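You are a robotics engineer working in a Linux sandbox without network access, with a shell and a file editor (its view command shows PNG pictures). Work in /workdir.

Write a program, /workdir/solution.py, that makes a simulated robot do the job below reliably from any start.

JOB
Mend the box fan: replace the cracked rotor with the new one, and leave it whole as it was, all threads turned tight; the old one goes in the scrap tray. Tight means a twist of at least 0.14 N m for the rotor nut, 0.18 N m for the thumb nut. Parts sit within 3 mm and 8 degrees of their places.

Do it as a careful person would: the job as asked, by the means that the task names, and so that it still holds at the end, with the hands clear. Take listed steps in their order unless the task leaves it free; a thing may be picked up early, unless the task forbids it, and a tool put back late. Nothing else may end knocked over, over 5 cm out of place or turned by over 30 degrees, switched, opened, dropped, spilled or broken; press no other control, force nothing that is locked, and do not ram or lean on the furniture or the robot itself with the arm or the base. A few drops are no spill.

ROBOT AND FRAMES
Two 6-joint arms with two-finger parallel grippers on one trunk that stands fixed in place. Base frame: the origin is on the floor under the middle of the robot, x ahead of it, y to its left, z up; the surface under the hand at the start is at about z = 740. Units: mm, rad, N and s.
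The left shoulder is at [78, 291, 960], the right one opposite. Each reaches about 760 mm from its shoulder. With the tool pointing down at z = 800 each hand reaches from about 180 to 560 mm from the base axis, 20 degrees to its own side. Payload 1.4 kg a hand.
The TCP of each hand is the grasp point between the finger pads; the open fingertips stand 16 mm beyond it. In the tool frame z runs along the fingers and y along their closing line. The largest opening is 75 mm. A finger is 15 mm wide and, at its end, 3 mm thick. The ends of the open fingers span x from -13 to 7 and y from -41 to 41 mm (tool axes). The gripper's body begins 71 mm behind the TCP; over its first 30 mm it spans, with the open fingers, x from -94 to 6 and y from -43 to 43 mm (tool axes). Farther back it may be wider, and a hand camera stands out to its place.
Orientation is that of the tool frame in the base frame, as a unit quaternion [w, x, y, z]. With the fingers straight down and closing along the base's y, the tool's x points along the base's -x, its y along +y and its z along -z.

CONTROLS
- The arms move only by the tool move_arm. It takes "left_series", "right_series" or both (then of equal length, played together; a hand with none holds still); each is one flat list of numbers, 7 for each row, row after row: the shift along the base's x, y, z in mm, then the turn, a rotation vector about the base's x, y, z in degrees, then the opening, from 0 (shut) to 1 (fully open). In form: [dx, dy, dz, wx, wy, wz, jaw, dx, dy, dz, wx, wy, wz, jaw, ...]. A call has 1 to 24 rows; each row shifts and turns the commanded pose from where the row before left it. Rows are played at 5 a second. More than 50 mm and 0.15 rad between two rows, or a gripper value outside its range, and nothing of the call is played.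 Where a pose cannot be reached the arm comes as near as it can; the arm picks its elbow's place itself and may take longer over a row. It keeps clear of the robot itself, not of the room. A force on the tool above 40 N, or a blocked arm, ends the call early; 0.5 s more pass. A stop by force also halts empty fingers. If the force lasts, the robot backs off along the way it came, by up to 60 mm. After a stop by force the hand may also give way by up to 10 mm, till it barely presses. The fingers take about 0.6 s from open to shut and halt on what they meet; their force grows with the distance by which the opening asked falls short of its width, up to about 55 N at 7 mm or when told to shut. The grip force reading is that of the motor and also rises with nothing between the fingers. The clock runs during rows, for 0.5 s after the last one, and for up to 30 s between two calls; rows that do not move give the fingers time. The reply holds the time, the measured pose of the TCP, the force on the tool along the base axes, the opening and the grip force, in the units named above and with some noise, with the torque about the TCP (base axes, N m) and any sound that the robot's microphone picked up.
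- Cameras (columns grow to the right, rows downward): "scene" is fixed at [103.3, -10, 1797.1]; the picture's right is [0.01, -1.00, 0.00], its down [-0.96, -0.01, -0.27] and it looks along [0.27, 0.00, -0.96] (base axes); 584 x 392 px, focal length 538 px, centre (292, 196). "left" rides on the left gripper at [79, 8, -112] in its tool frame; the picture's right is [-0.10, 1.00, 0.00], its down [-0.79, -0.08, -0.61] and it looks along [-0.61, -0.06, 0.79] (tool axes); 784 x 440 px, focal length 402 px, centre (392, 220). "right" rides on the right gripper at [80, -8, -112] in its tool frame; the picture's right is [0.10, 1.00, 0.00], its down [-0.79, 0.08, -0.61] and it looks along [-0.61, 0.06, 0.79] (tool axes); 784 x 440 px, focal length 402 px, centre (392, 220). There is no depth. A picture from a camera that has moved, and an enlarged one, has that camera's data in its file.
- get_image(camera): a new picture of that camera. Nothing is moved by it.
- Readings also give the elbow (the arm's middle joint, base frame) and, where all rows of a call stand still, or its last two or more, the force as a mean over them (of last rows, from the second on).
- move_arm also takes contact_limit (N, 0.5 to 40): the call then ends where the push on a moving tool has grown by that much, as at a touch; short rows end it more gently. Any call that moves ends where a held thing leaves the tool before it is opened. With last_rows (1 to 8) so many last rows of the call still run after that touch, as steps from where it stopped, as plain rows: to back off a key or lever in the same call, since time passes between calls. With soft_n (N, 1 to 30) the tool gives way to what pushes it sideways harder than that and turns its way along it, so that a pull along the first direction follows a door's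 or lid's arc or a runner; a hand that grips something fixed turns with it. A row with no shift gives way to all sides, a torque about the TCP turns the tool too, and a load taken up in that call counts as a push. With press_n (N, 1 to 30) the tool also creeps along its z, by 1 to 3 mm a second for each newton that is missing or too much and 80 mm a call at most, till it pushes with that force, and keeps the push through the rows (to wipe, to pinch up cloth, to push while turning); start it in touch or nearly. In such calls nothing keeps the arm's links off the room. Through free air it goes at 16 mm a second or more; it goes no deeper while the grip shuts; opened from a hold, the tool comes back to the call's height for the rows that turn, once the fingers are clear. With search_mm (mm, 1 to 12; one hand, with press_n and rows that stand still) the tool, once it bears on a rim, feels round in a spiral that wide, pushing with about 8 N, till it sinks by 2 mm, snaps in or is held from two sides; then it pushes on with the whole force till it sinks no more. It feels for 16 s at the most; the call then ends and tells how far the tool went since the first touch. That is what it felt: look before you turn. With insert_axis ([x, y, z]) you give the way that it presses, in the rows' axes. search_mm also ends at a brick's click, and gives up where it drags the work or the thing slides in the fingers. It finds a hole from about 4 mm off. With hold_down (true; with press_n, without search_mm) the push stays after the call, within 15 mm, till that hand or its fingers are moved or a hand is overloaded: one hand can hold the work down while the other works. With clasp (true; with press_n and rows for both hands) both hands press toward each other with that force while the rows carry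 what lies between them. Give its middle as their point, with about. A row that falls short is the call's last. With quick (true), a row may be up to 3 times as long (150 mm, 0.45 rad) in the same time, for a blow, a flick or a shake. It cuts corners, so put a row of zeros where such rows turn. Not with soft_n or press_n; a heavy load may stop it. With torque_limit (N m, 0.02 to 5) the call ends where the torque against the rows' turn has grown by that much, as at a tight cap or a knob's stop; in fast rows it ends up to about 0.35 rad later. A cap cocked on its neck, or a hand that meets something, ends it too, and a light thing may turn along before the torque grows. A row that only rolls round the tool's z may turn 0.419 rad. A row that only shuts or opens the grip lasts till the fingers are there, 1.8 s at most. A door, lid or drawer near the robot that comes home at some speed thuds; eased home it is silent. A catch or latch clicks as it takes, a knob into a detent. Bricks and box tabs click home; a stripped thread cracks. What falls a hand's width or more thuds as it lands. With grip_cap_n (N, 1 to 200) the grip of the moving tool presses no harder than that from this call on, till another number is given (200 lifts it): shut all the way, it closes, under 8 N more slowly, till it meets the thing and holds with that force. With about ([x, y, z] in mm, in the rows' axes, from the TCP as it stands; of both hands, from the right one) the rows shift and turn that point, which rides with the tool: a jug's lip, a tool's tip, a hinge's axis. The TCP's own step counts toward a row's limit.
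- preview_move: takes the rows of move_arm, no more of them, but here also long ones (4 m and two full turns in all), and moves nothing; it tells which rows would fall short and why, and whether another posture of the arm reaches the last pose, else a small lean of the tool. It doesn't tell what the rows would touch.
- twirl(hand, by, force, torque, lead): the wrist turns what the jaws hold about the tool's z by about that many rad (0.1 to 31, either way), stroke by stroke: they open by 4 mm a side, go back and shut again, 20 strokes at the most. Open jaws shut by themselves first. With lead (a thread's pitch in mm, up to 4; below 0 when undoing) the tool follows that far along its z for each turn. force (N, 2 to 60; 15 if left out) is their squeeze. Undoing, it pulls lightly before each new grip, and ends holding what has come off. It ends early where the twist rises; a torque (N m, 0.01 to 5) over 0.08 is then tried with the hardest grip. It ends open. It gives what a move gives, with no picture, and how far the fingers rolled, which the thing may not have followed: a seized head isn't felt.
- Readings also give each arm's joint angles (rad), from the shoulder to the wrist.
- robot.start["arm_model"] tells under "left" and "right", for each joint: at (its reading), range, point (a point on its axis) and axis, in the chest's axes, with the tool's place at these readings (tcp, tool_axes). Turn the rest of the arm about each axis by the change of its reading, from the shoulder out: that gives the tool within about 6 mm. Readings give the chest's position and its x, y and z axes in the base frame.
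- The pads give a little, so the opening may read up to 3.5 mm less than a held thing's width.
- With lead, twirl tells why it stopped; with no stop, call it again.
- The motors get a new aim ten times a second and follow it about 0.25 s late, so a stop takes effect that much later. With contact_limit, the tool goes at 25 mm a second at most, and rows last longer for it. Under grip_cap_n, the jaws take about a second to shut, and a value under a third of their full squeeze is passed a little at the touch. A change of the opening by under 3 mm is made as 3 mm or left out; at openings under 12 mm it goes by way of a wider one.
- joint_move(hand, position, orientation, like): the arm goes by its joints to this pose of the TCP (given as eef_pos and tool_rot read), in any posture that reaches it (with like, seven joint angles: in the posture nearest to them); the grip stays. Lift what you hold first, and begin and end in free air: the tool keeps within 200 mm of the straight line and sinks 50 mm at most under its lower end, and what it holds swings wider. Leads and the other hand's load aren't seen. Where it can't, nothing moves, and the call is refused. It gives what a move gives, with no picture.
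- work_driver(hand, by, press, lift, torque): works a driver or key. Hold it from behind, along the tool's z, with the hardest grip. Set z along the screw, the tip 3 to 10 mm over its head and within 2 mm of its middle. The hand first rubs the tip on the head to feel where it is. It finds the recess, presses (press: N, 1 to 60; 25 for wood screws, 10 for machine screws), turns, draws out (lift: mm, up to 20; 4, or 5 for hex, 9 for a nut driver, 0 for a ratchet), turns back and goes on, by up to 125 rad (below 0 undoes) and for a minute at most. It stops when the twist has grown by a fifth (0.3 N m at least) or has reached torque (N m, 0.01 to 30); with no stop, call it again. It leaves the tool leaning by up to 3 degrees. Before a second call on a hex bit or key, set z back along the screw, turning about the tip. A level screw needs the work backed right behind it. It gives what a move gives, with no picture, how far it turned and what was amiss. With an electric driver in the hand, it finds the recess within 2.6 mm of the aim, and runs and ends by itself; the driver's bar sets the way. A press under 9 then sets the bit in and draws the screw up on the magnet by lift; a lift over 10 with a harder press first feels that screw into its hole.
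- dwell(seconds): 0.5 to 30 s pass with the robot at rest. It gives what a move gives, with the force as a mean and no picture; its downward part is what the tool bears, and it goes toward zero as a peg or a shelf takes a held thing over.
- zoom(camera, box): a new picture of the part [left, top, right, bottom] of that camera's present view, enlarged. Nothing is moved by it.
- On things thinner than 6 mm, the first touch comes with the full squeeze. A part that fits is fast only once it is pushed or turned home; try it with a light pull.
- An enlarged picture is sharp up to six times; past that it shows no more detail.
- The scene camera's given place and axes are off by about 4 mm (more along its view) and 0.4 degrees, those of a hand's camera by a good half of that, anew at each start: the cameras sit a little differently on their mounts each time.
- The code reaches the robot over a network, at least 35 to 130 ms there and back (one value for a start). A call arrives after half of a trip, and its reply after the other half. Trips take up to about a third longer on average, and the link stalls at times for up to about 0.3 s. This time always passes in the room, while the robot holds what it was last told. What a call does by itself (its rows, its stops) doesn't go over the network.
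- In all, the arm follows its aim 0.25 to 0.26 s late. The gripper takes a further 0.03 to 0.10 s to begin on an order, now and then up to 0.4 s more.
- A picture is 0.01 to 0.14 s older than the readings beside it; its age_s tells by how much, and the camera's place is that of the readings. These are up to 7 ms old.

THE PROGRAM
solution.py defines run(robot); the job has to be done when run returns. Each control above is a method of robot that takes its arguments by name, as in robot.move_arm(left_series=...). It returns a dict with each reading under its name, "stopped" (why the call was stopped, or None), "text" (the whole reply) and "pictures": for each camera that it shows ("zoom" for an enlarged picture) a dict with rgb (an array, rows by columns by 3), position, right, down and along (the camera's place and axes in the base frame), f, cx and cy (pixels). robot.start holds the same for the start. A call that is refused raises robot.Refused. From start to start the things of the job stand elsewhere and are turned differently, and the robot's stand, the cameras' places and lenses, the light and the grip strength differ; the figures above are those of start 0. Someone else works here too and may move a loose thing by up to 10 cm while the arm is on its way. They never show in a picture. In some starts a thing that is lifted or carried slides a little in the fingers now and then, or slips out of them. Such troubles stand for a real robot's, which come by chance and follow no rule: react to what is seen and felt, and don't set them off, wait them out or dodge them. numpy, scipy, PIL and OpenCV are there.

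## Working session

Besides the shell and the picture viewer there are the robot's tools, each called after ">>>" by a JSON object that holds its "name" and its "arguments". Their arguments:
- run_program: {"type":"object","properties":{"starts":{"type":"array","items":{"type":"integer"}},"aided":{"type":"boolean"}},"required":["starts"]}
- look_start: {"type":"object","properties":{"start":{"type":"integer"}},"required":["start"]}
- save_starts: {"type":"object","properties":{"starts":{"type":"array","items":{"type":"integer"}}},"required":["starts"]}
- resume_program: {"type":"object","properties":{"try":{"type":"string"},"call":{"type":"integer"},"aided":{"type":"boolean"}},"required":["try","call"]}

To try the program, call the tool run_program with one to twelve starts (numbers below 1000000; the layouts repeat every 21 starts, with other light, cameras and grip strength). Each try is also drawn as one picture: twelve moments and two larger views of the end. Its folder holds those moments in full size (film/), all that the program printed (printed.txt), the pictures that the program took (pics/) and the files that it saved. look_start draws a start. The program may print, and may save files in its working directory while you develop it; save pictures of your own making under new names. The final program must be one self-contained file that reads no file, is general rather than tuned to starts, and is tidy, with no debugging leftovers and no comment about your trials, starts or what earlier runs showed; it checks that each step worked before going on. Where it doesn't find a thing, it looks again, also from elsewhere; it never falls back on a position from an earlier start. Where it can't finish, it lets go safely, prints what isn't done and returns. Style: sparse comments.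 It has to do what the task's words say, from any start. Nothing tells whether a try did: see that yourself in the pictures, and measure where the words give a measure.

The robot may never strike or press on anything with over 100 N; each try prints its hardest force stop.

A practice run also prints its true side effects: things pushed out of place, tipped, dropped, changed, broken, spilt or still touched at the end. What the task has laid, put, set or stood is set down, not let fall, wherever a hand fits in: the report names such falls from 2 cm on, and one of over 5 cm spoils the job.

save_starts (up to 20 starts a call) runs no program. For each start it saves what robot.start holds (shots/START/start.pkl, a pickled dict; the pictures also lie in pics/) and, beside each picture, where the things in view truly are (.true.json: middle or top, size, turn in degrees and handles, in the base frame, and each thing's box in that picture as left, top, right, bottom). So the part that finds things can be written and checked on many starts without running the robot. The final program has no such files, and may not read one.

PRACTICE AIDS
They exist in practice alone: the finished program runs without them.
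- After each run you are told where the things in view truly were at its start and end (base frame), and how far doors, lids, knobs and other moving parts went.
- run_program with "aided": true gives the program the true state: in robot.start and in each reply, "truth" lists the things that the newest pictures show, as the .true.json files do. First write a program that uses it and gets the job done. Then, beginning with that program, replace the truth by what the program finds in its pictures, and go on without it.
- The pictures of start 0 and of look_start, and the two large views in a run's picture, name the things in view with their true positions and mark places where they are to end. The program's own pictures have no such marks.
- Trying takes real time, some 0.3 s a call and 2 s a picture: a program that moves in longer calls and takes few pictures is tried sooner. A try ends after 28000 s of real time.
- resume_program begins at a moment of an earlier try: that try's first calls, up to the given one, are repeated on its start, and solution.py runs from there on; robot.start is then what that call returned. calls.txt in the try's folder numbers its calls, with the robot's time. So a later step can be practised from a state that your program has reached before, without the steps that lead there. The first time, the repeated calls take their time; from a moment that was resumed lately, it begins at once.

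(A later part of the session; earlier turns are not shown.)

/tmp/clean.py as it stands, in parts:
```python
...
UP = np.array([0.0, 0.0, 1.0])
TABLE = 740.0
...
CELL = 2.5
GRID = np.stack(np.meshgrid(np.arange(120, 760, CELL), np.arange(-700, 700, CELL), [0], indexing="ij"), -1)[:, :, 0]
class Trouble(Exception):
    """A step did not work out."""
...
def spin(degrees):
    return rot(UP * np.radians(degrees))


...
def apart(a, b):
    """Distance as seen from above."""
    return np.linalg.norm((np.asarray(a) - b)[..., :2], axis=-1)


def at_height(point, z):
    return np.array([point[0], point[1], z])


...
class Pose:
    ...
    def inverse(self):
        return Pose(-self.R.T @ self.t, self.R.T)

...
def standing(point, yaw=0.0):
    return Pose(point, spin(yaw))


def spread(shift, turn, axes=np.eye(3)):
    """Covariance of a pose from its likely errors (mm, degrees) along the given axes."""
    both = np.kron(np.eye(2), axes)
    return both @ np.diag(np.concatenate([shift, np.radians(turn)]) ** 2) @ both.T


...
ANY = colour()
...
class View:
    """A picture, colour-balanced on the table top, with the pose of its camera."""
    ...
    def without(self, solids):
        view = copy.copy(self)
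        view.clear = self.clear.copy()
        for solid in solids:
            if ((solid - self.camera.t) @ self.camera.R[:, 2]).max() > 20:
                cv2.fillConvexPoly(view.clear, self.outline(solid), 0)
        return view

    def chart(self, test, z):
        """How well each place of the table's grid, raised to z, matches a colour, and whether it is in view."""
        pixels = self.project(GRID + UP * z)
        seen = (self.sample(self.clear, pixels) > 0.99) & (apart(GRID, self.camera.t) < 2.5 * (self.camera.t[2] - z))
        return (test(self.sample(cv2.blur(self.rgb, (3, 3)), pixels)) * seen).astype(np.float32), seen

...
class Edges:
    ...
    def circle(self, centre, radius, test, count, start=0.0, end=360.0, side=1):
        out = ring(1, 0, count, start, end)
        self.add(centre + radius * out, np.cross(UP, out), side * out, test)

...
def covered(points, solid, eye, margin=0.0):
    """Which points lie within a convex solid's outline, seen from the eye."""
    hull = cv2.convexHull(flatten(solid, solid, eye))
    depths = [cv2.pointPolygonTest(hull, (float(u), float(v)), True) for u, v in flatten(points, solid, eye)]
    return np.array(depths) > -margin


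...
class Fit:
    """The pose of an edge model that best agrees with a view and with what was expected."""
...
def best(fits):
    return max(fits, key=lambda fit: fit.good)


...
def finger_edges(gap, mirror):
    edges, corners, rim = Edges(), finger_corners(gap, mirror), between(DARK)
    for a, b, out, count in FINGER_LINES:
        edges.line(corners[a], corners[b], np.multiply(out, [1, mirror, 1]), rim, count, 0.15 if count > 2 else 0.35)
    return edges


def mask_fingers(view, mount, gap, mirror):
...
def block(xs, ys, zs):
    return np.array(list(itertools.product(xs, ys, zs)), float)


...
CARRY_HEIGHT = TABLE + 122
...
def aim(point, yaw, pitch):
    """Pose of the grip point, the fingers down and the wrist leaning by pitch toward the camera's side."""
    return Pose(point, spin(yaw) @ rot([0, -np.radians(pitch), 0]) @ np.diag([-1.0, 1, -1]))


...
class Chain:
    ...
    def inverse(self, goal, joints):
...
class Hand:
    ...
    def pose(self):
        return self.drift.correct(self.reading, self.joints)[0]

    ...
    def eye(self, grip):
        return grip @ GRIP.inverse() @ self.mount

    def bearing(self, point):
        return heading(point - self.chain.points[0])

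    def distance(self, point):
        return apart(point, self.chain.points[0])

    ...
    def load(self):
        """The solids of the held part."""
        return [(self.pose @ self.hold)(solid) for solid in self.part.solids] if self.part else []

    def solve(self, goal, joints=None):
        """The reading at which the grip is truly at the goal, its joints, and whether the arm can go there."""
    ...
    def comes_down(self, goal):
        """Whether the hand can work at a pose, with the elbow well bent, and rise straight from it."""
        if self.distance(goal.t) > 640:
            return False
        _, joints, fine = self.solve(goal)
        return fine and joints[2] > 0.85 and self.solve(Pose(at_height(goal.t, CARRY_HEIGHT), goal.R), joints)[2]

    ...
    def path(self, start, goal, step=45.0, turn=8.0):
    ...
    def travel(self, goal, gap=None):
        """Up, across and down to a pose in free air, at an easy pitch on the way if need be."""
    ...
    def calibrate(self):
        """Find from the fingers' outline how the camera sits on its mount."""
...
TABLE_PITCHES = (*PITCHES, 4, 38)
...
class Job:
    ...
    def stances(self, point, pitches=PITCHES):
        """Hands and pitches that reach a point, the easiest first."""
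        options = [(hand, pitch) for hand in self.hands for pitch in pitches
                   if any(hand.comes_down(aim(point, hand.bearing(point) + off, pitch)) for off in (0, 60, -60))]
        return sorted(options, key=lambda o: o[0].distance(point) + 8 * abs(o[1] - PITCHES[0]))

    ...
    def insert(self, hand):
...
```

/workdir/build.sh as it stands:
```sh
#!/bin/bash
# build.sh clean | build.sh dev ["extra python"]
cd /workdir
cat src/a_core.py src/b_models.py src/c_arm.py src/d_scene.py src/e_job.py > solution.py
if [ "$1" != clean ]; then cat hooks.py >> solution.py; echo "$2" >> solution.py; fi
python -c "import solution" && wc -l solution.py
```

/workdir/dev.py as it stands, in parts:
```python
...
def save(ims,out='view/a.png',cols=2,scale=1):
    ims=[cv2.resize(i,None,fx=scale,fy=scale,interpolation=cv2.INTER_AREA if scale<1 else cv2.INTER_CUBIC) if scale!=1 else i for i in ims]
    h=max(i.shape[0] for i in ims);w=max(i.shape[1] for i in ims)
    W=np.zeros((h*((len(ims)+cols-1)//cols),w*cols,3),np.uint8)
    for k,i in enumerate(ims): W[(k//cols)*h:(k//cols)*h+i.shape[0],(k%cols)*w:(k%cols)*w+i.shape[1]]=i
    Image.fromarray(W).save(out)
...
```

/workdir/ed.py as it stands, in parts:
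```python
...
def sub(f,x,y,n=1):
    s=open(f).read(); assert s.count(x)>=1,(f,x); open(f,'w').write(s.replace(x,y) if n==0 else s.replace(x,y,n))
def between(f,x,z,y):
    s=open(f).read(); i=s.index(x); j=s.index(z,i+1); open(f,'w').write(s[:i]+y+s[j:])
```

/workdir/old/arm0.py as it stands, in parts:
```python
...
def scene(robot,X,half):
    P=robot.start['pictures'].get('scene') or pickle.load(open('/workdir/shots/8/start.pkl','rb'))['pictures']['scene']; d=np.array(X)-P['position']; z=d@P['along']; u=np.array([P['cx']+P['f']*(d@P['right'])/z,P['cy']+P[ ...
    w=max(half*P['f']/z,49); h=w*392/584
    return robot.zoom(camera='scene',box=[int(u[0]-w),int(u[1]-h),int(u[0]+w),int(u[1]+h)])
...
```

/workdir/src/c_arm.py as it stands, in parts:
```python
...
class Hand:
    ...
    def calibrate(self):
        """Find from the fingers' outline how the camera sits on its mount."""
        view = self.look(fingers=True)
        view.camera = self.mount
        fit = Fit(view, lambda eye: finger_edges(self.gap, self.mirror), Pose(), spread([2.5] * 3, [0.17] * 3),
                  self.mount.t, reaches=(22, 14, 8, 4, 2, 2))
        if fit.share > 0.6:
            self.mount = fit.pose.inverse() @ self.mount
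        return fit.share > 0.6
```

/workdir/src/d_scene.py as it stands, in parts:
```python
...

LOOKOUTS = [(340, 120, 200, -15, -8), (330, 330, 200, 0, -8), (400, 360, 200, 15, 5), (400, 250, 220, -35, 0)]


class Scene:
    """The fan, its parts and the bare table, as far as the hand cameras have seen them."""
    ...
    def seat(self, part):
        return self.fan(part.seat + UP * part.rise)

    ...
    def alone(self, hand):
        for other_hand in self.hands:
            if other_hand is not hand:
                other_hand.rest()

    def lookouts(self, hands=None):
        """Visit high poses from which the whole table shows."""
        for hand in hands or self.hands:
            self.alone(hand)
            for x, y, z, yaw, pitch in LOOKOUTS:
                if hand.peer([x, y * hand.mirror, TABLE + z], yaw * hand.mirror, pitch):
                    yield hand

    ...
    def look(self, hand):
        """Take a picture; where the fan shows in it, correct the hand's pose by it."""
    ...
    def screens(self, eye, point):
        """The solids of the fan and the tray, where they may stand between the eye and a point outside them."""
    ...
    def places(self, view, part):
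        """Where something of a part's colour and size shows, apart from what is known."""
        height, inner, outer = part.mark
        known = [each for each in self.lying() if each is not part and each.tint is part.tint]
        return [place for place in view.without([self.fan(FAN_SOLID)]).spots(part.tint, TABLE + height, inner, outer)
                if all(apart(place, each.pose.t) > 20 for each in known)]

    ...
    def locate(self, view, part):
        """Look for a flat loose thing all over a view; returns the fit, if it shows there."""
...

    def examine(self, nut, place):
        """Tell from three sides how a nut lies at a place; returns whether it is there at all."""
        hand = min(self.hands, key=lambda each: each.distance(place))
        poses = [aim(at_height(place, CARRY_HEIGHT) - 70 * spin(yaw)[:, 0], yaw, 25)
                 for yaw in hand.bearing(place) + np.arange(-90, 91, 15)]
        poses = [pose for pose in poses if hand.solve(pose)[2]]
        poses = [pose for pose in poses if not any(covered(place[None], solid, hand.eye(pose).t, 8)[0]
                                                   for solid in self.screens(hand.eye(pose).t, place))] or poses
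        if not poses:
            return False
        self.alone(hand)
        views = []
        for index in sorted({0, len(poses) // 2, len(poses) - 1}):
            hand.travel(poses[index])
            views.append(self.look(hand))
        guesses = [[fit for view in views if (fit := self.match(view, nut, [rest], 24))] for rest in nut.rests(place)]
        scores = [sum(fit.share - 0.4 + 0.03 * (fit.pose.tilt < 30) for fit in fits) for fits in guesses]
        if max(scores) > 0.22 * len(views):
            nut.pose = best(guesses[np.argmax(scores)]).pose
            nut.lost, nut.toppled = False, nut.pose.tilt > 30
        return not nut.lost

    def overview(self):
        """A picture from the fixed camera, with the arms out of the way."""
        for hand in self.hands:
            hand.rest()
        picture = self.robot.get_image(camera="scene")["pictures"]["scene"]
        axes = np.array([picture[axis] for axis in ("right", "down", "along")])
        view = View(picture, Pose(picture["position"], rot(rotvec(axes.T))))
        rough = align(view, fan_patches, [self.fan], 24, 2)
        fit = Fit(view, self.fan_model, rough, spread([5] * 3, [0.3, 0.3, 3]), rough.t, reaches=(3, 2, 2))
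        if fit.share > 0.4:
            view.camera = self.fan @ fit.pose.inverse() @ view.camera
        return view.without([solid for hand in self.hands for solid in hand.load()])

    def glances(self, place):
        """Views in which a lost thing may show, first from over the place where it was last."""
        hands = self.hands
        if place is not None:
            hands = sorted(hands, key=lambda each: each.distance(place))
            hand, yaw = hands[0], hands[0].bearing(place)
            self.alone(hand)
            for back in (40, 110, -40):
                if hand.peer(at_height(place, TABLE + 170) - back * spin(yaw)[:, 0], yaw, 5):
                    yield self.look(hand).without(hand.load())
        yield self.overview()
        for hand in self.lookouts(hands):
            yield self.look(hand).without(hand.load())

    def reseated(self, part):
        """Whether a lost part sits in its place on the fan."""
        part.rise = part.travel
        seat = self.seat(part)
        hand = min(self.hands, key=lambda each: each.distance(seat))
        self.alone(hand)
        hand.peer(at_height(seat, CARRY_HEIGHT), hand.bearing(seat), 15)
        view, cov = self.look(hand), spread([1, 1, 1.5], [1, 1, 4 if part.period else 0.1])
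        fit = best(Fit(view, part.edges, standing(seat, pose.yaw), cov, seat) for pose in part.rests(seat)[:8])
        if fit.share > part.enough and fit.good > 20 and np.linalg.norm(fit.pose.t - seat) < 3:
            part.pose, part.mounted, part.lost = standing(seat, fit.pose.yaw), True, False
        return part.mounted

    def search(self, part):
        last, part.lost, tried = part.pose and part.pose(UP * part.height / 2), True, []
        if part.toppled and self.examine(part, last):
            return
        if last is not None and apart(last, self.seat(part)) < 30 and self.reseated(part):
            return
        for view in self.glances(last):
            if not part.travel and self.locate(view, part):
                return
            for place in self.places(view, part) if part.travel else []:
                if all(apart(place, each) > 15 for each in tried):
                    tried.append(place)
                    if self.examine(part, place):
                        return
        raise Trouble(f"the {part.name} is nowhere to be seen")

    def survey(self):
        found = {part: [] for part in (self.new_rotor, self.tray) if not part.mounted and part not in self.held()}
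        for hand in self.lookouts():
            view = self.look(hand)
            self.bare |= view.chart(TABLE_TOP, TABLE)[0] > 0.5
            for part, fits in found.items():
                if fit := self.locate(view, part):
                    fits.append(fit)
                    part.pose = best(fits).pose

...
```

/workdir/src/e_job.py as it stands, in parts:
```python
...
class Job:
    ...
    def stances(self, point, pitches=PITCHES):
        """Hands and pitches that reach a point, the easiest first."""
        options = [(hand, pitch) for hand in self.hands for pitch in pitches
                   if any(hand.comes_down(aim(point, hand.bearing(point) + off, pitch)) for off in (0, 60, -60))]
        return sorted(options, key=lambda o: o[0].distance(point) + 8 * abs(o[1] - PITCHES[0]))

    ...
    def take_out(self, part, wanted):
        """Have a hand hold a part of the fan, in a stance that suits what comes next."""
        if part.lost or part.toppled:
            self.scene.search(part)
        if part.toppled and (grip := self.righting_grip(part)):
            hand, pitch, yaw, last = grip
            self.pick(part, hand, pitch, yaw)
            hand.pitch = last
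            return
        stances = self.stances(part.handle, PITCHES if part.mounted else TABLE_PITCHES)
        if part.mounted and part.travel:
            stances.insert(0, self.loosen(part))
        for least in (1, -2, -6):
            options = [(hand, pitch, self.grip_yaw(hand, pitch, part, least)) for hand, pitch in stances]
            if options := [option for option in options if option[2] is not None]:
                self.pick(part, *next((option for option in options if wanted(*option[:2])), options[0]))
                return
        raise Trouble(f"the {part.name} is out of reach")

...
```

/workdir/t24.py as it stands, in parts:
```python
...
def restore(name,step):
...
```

View /workdir/view/a.png

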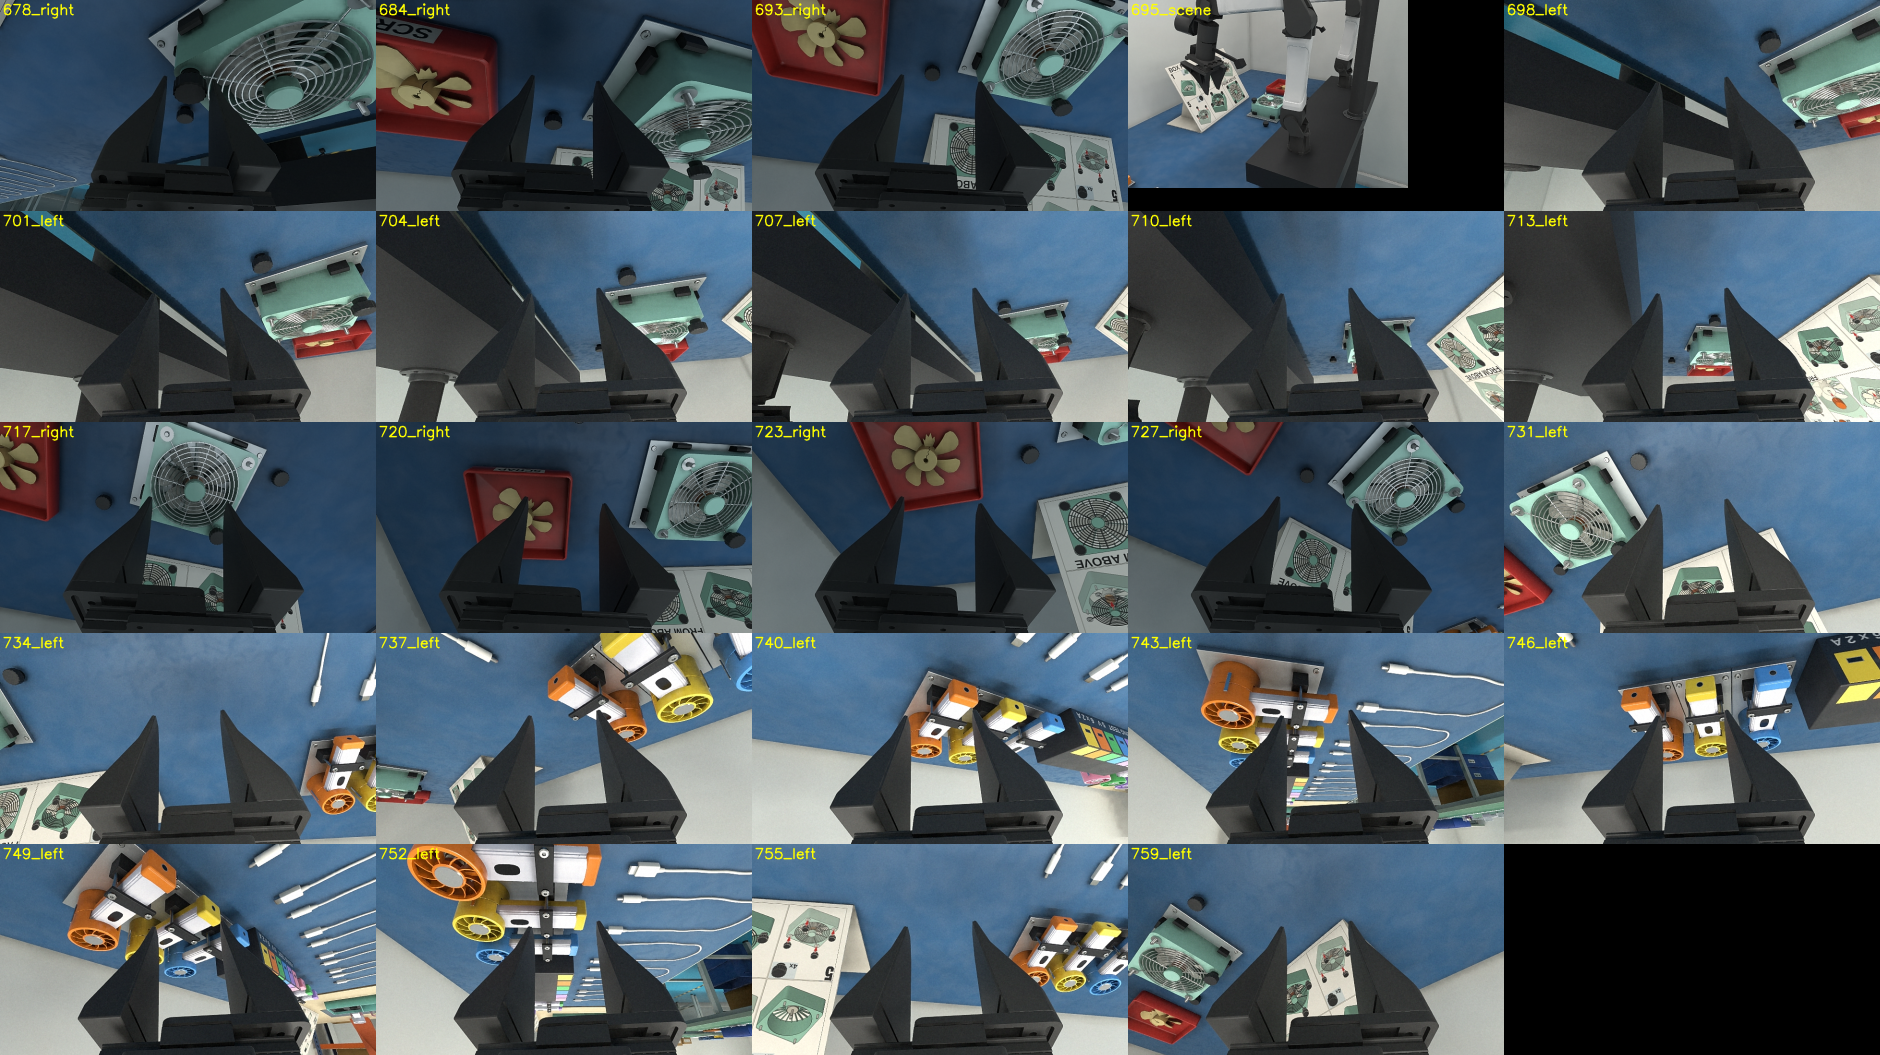

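```bash
cd /workdir && cat > t34.py <<'EOF'
from t24 import *
J=restore('036_start222',8); S=J.scene
for h in J.hands: h.drift.state[:]=0; h.barred=[]
S.fan=standing([458,110,TABLE]); S.tray.pose=standing([518,-190,TABLE])
for p in S.parts[:7]: p.mounted=True
S.new_rotor.mounted=True
nut=S.thumb_nuts[0]; nut.mounted=False
def npose(place,height,back,pitch,span=90):
    hand=min(J.hands,key=lambda e:e.distance(place))
    return sum(hand.solve(aim(at_height(place,height)-back*spin(yaw)[:,0],yaw,pitch))[2] for yaw in hand.bearing(place)+np.arange(-span,span+1,15))
ys=range(-480,1,40)
print('     ',*['%4d'%y for y in ys])
for title,f in [('examine 25',lambda p:npose(p,CARRY_HEIGHT,70,25)),('examine 10',lambda p:npose(p,CARRY_HEIGHT,70,10)),('glance',lambda p:npose(p,TABLE+170,80,5)),('stances',lambda p:len(J.stances(p+UP*14,TABLE_PITCHES))),
    ('yaws15',lambda p:sum(J.hands[1].comes_down(aim(p+UP*14,J.hands[1].bearing(p)+o,15)) for o in range(-105,106,15)))]:
    print(title)
    for x in (225,240,255,270,290,320):
        print('%4d '%x,*['%4d'%f(np.array([x,y,TABLE])) for y in ys],flush=True)
print(J.hands[1].chain.limits)
EOF
python t34.py
```

```text
      -480 -440 -400 -360 -320 -280 -240 -200 -160 -120  -80  -40    0
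examine 25
 225     3    3    2    2    1    1    2    3    3    3    4    5    6
 240     3    3    2    2    1    1    2    3    3    3    5    5    6
 255     3    3    3    2    2    3    2    3    3    3    5    5    6
 270     4    3    3    2    3    3    3    3    3    5    5    6    6
 290     5    3    3    4    4    3    4    3    3    5    5    6    6
 320     6    7    6    5    5    5    5    7    7    6    7    7    7
examine 10
 225     4    3    3    3    3    3    3    3    4    4    5    6    6
 240     4    4    3    4    4    3    4    4    4    4    5    6    6
 255     4    4    4    4    4    5    5    4    4    5    5    6    6
 270     4    5    5    5    5    5    5    5    4    5    5    6    7
 290     6    5    6    6    6    7    6    5    6    5    6    7    7
 320     8    7    7    7    8    8    8    8    7    8    8    8    9
glance
 225     4    3    3    3    3    3    3    3    4    4    5    6    6
 240     4    4    3    4    4    3    4    4    4    4    5    6    6
 255     4    4    4    4    4    5    5    4    4    4    5    6    6
 270     4    5    5    5    5    5    5    5    4    5    5    6    7
 290     6    5    6    6    6    7    6    5    6    5    6    7    7
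 320     8    7    7    7    8    8    8    8    7    8    8    8    9
stances
 225     6    6    6    3    0    5    9   11   12   12   12   12   12
 240     6    6    6    6    5    6    9   10   11   12   12   12   12
 255     6    6    6    6    6    6    8   10   11   12   12   12   12
 270     6    6    6    6    6    6    8   10   11   12   12   12   12
 290     6    6    6    6    6    6    6   10   11   12   12   12   12
 320     6    6    6    6    6    6    6    9   10   11   12   12   12
yaws15
 225     6    6    5    5    6    6    6    5    5    6    7    7    7
 240     7    6    6    7    8    7    6    7    6    8    7    8    8
 255     9    7    8    7    8    8    8    7    8    8    9    9    8
 270    11    9    9    9    9    9    9    9    9   10   10   11   10
 290    14   14   12   11   10   10   11   11   14   14   14   15   14
 320    15   15   15   15   14   14   15   15   15   15   15   15   15
[[-2.58  3.02]
 [-1.54  2.06]
 [ 0.03  3.05]
 [-1.54  1.54]
 [ 0.03  3.11]
 [-2.06  2.06]]
```

```bash
cd /workdir && cat ed.py && cp -r src old/src_038 && cat > /tmp/e1.py <<'EOF'
import sys; sys.path.insert(0,'/workdir')
from ed import *
sub(c,'''        """Find from the fingers' outline how the camera sits on its mount."""
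        view = self.look(fingers=True)
        view.camera = self.mount
        fit = Fit(view, lambda eye: finger_edges(self.gap, self.mirror), Pose(), spread([2.5] * 3, [0.17] * 3),
                  self.mount.t, reaches=(22, 14, 8, 4, 2, 2))
        if fit.share > 0.6:
            self.mount = fit.pose.inverse() @ self.mount
        return fit.share > 0.6''','''        """Find from the fingers' outline how the camera sits on its mount; returns whether that worked."""
        view = self.look(fingers=True)
        view.camera, cov = self.mount, spread([2, 2, 4], [0.17] * 3, self.mount.R)
        starts = map(Pose, block((-3, 0, 3), (-3, 0, 3), (-10, -5, 0, 5, 10)) @ self.mount.R.T)
        fit = best(Fit(view, lambda eye: finger_edges(self.gap, self.mirror), Pose(), cov, self.mount.t, start,
                       (22, 14, 8, 4, 2, 2)) for start in starts)
        if fit.share > 0.7:
            self.mount = fit.pose.inverse() @ self.mount
        return fit.share > 0.7''')
sub(e,'''        for hand in self.hands:
            hand.calibrate()
''','''        for hand in self.hands:
            if not (hand.calibrate() or any(map(Hand.calibrate, self.scene.lookouts([hand])))):
                raise Trouble(f"the {hand.side} camera can't make out its fingers")
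''')
sub(e,"for off in (0, 60, -60))]","for off in (0, 60, -60, 90, -90))]")
sub(e,"        if part.mounted and part.travel:\n            stances.insert","        if part.mounted and part.rise < part.travel:\n            stances.insert")
between(d,'    def examine(self, nut, place):','        guesses = [[fit','''    def circle(self, place, height, back, pitches):
        """Views of a place from up to three sides."""
        hand, poses = min(self.hands, key=lambda each: each.distance(place)), []
        for yaw in hand.bearing(place) + np.arange(-90, 91, 15):
            options = (aim(at_height(place, height) - back * spin(yaw)[:, 0], yaw, pitch) for pitch in pitches)
            poses += itertools.islice((pose for pose in options if hand.solve(pose)[2]), 1)
        poses = [pose for pose in poses if not any(covered(place[None], solid, hand.eye(pose).t, 8)[0]
                                                   for solid in self.screens(hand.eye(pose).t, place))] or poses
        for index in dict.fromkeys((len(poses) // 2, 0, len(poses) - 1) if poses else ()):
            self.alone(hand)
            hand.travel(poses[index])
            yield self.look(hand).without(hand.load())

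    def examine(self, nut, place):
        """Tell how a nut lies at a place; returns whether it is there at all."""
        views = list(self.circle(place, CARRY_HEIGHT, 70, (25, 10)))
''')
between(d,'    def glances(self, place):','    def reseated','''    def glances(self, place):
        """Views in which a lost thing may show, first from round the place where it was last."""
        hands = self.hands
        if place is not None:
            hands = sorted(hands, key=lambda each: each.distance(place))
            yield from self.circle(place, TABLE + 170, 70, (5, 15, 30))
        yield self.overview()
        for hand in self.lookouts(hands, LOOKOUTS + SIDE_LOOKOUTS):
            yield self.look(hand).without(hand.load())

''')
between(d,'    def search(self, part):','    def survey','''    def search(self, part):
        last, part.lost, leads = part.pose and part.pose(UP * part.height / 2), True, []
        if part.toppled and self.examine(part, last):
            return
        if last is not None and apart(last, self.seat(part)) < 30 and self.reseated(part):
            return
        for view in self.glances(last):
            if not part.travel and self.locate(view, part):
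                return
            for place in self.places(view, part) if part.travel else []:
                if all(apart(place, each) > 15 for each in leads):
                    leads.append(place)
                    if apart(place, last) < NEARBY and self.examine(part, place):
                        return
        leads.sort(key=lambda place: apart(place, last))
        if not any(self.examine(part, place) for place in leads if apart(place, last) >= NEARBY):
            raise Trouble(f"the {part.name} is nowhere to be seen")

''')
sub(d,"(400, 250, 220, -35, 0)]\n","(400, 250, 220, -35, 0)]\nSIDE_LOOKOUTS = [(270, 380, 200, -75, 5), (270, 120, 200, 50, 5)]\nNEARBY = 150.0\n")
sub(d,"    def lookouts(self, hands=None):","    def lookouts(self, hands=None, stops=LOOKOUTS):")
sub(d,"            for x, y, z, yaw, pitch in LOOKOUTS:","            for x, y, z, yaw, pitch in stops:")
EOF
python /tmp/e1.py && sed -n '/def circle/,/def overview/p' src/d_scene.py && ./build.sh dev
```

```text
c='src/c_arm.py'; d='src/d_scene.py'; e='src/e_job.py'; b='src/b_models.py'; a='src/a_core.py'; h='hooks.py'
def sub(f,x,y,n=1):
    s=open(f).read(); assert s.count(x)>=1,(f,x); open(f,'w').write(s.replace(x,y) if n==0 else s.replace(x,y,n))
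def between(f,x,z,y):
    s=open(f).read(); i=s.index(x); j=s.index(z,i+1); open(f,'w').write(s[:i]+y+s[j:])
    def circle(self, place, height, back, pitches):
        """Views of a place from up to three sides."""
        hand, poses = min(self.hands, key=lambda each: each.distance(place)), []
        for yaw in hand.bearing(place) + np.arange(-90, 91, 15):
            options = (aim(at_height(place, height) - back * spin(yaw)[:, 0], yaw, pitch) for pitch in pitches)
            poses += itertools.islice((pose for pose in options if hand.solve(pose)[2]), 1)
        poses = [pose for pose in poses if not any(covered(place[None], solid, hand.eye(pose).t, 8)[0]
                                                   for solid in self.screens(hand.eye(pose).t, place))] or poses
        for index in dict.fromkeys((len(poses) // 2, 0, len(poses) - 1) if poses else ()):
            self.alone(hand)
            hand.travel(poses[index])
            yield self.look(hand).without(hand.load())

    def examine(self, nut, place):
        """Tell how a nut lies at a place; returns whether it is there at all."""
        views = list(self.circle(place, CARRY_HEIGHT, 70, (25, 10)))
        guesses = [[fit for view in views if (fit := self.match(view, nut, [rest], 24))] for rest in nut.rests(place)]
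        scores = [sum(fit.share - 0.4 + 0.03 * (fit.pose.tilt < 30) for fit in fits) for fits in guesses]
        if max(scores) > 0.22 * len(views):
            nut.pose = best(guesses[np.argmax(scores)]).pose
            nut.lost, nut.toppled = False, nut.pose.tilt > 30
        return not nut.lost

    def overview(self):
1914 solution.py
```

```bash
cd /workdir && cat > t35.py <<'EOF'
from t24 import *
J=restore('036_start222',8); S=J.scene
for h in J.hands: h.drift.state[:]=0; h.barred=[]; h.gap=75
pic=dict(rgb=np.zeros((440,784,3),np.uint8),f=402,cx=392,cy=220)
def cover(h,pose):
    v=View(pic,h.eye(pose)); mask_fingers(v,h.mount,75,h.mirror); return v.chart(ANY,TABLE+14)[1]
ims=[]
for stops in (LOOKOUTS,LOOKOUTS+SIDE_LOOKOUTS):
    n=np.zeros(GRID.shape[:2])
    for h in J.hands:
        for x,y,z,yaw,pitch in stops:
            ps=[aim([x,y*h.mirror,TABLE+z],yaw*h.mirror,pitch+m) for m in (0,5,10,15,25)]; ok=[h.solve(p)[2] for p in ps]; print(h.side,x,y,ok)
            if any(ok): n+=cover(h,ps[ok.index(True)])
    im=cv2.applyColorMap(np.clip(n*50,0,255).astype(np.uint8),cv2.COLORMAP_VIRIDIS)[...,::-1].copy(); im[int((215-120)/CELL)]=255; ims.append(im[::-1,::-1])
for place in ([330,-230,TABLE],[300,300,TABLE],[480,-60,TABLE],[550,400,TABLE]):
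    place=np.array(place); n=np.zeros(GRID.shape[:2]); S.alone=lambda h:None
    for h in J.hands: h.travel=lambda p,h=h: setattr(h,'at',p)
    class V:
        def __init__(s,h): s.h=h
        def without(s,x): return cover(s.h,s.h.at)
    S.look=V
    for m in S.circle(place,TABLE+170,70,(5,15,30)): n+=m
    im=cv2.applyColorMap(np.clip(n*80,0,255).astype(np.uint8),cv2.COLORMAP_VIRIDIS)[...,::-1].copy(); im[int((215-120)/CELL)]=255; im[np.abs(apart(GRID,place)-100)<1.5]=255,0,0; ims.append(im[::-1,::-1])
save(ims,cols=2,scale=1.3)
EOF
python t35.py | tail -12
```

```text
left 340 120 [True, True, True, True, True]
left 330 330 [True, True, True, True, True]
left 400 360 [True, True, True, True, True]
left 400 250 [True, True, True, True, True]
left 270 380 [True, True, True, True, True]
left 270 120 [True, True, True, True, np.False_]
right 340 120 [True, True, True, True, True]
right 330 330 [True, True, True, True, True]
right 400 360 [True, True, True, True, True]
right 400 250 [True, True, True, True, True]
right 270 380 [True, True, True, True, True]
right 270 120 [True, True, True, True, True]
```

View /workdir/view/a.png

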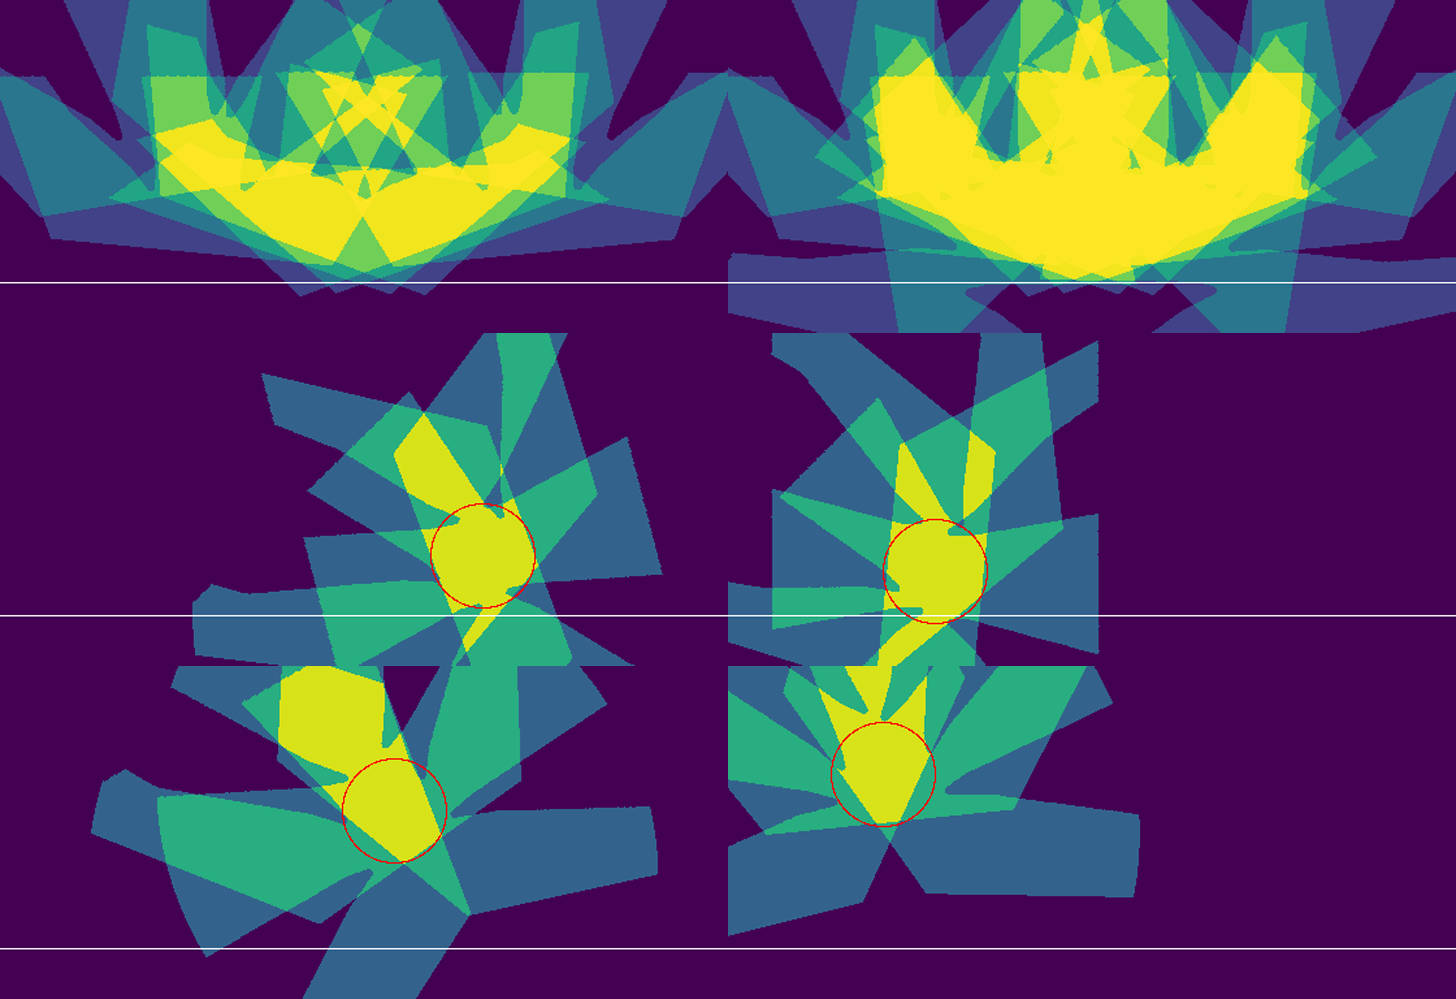

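```bash
cd /workdir; ./build.sh dev
```

```text
1914 solution.py
```

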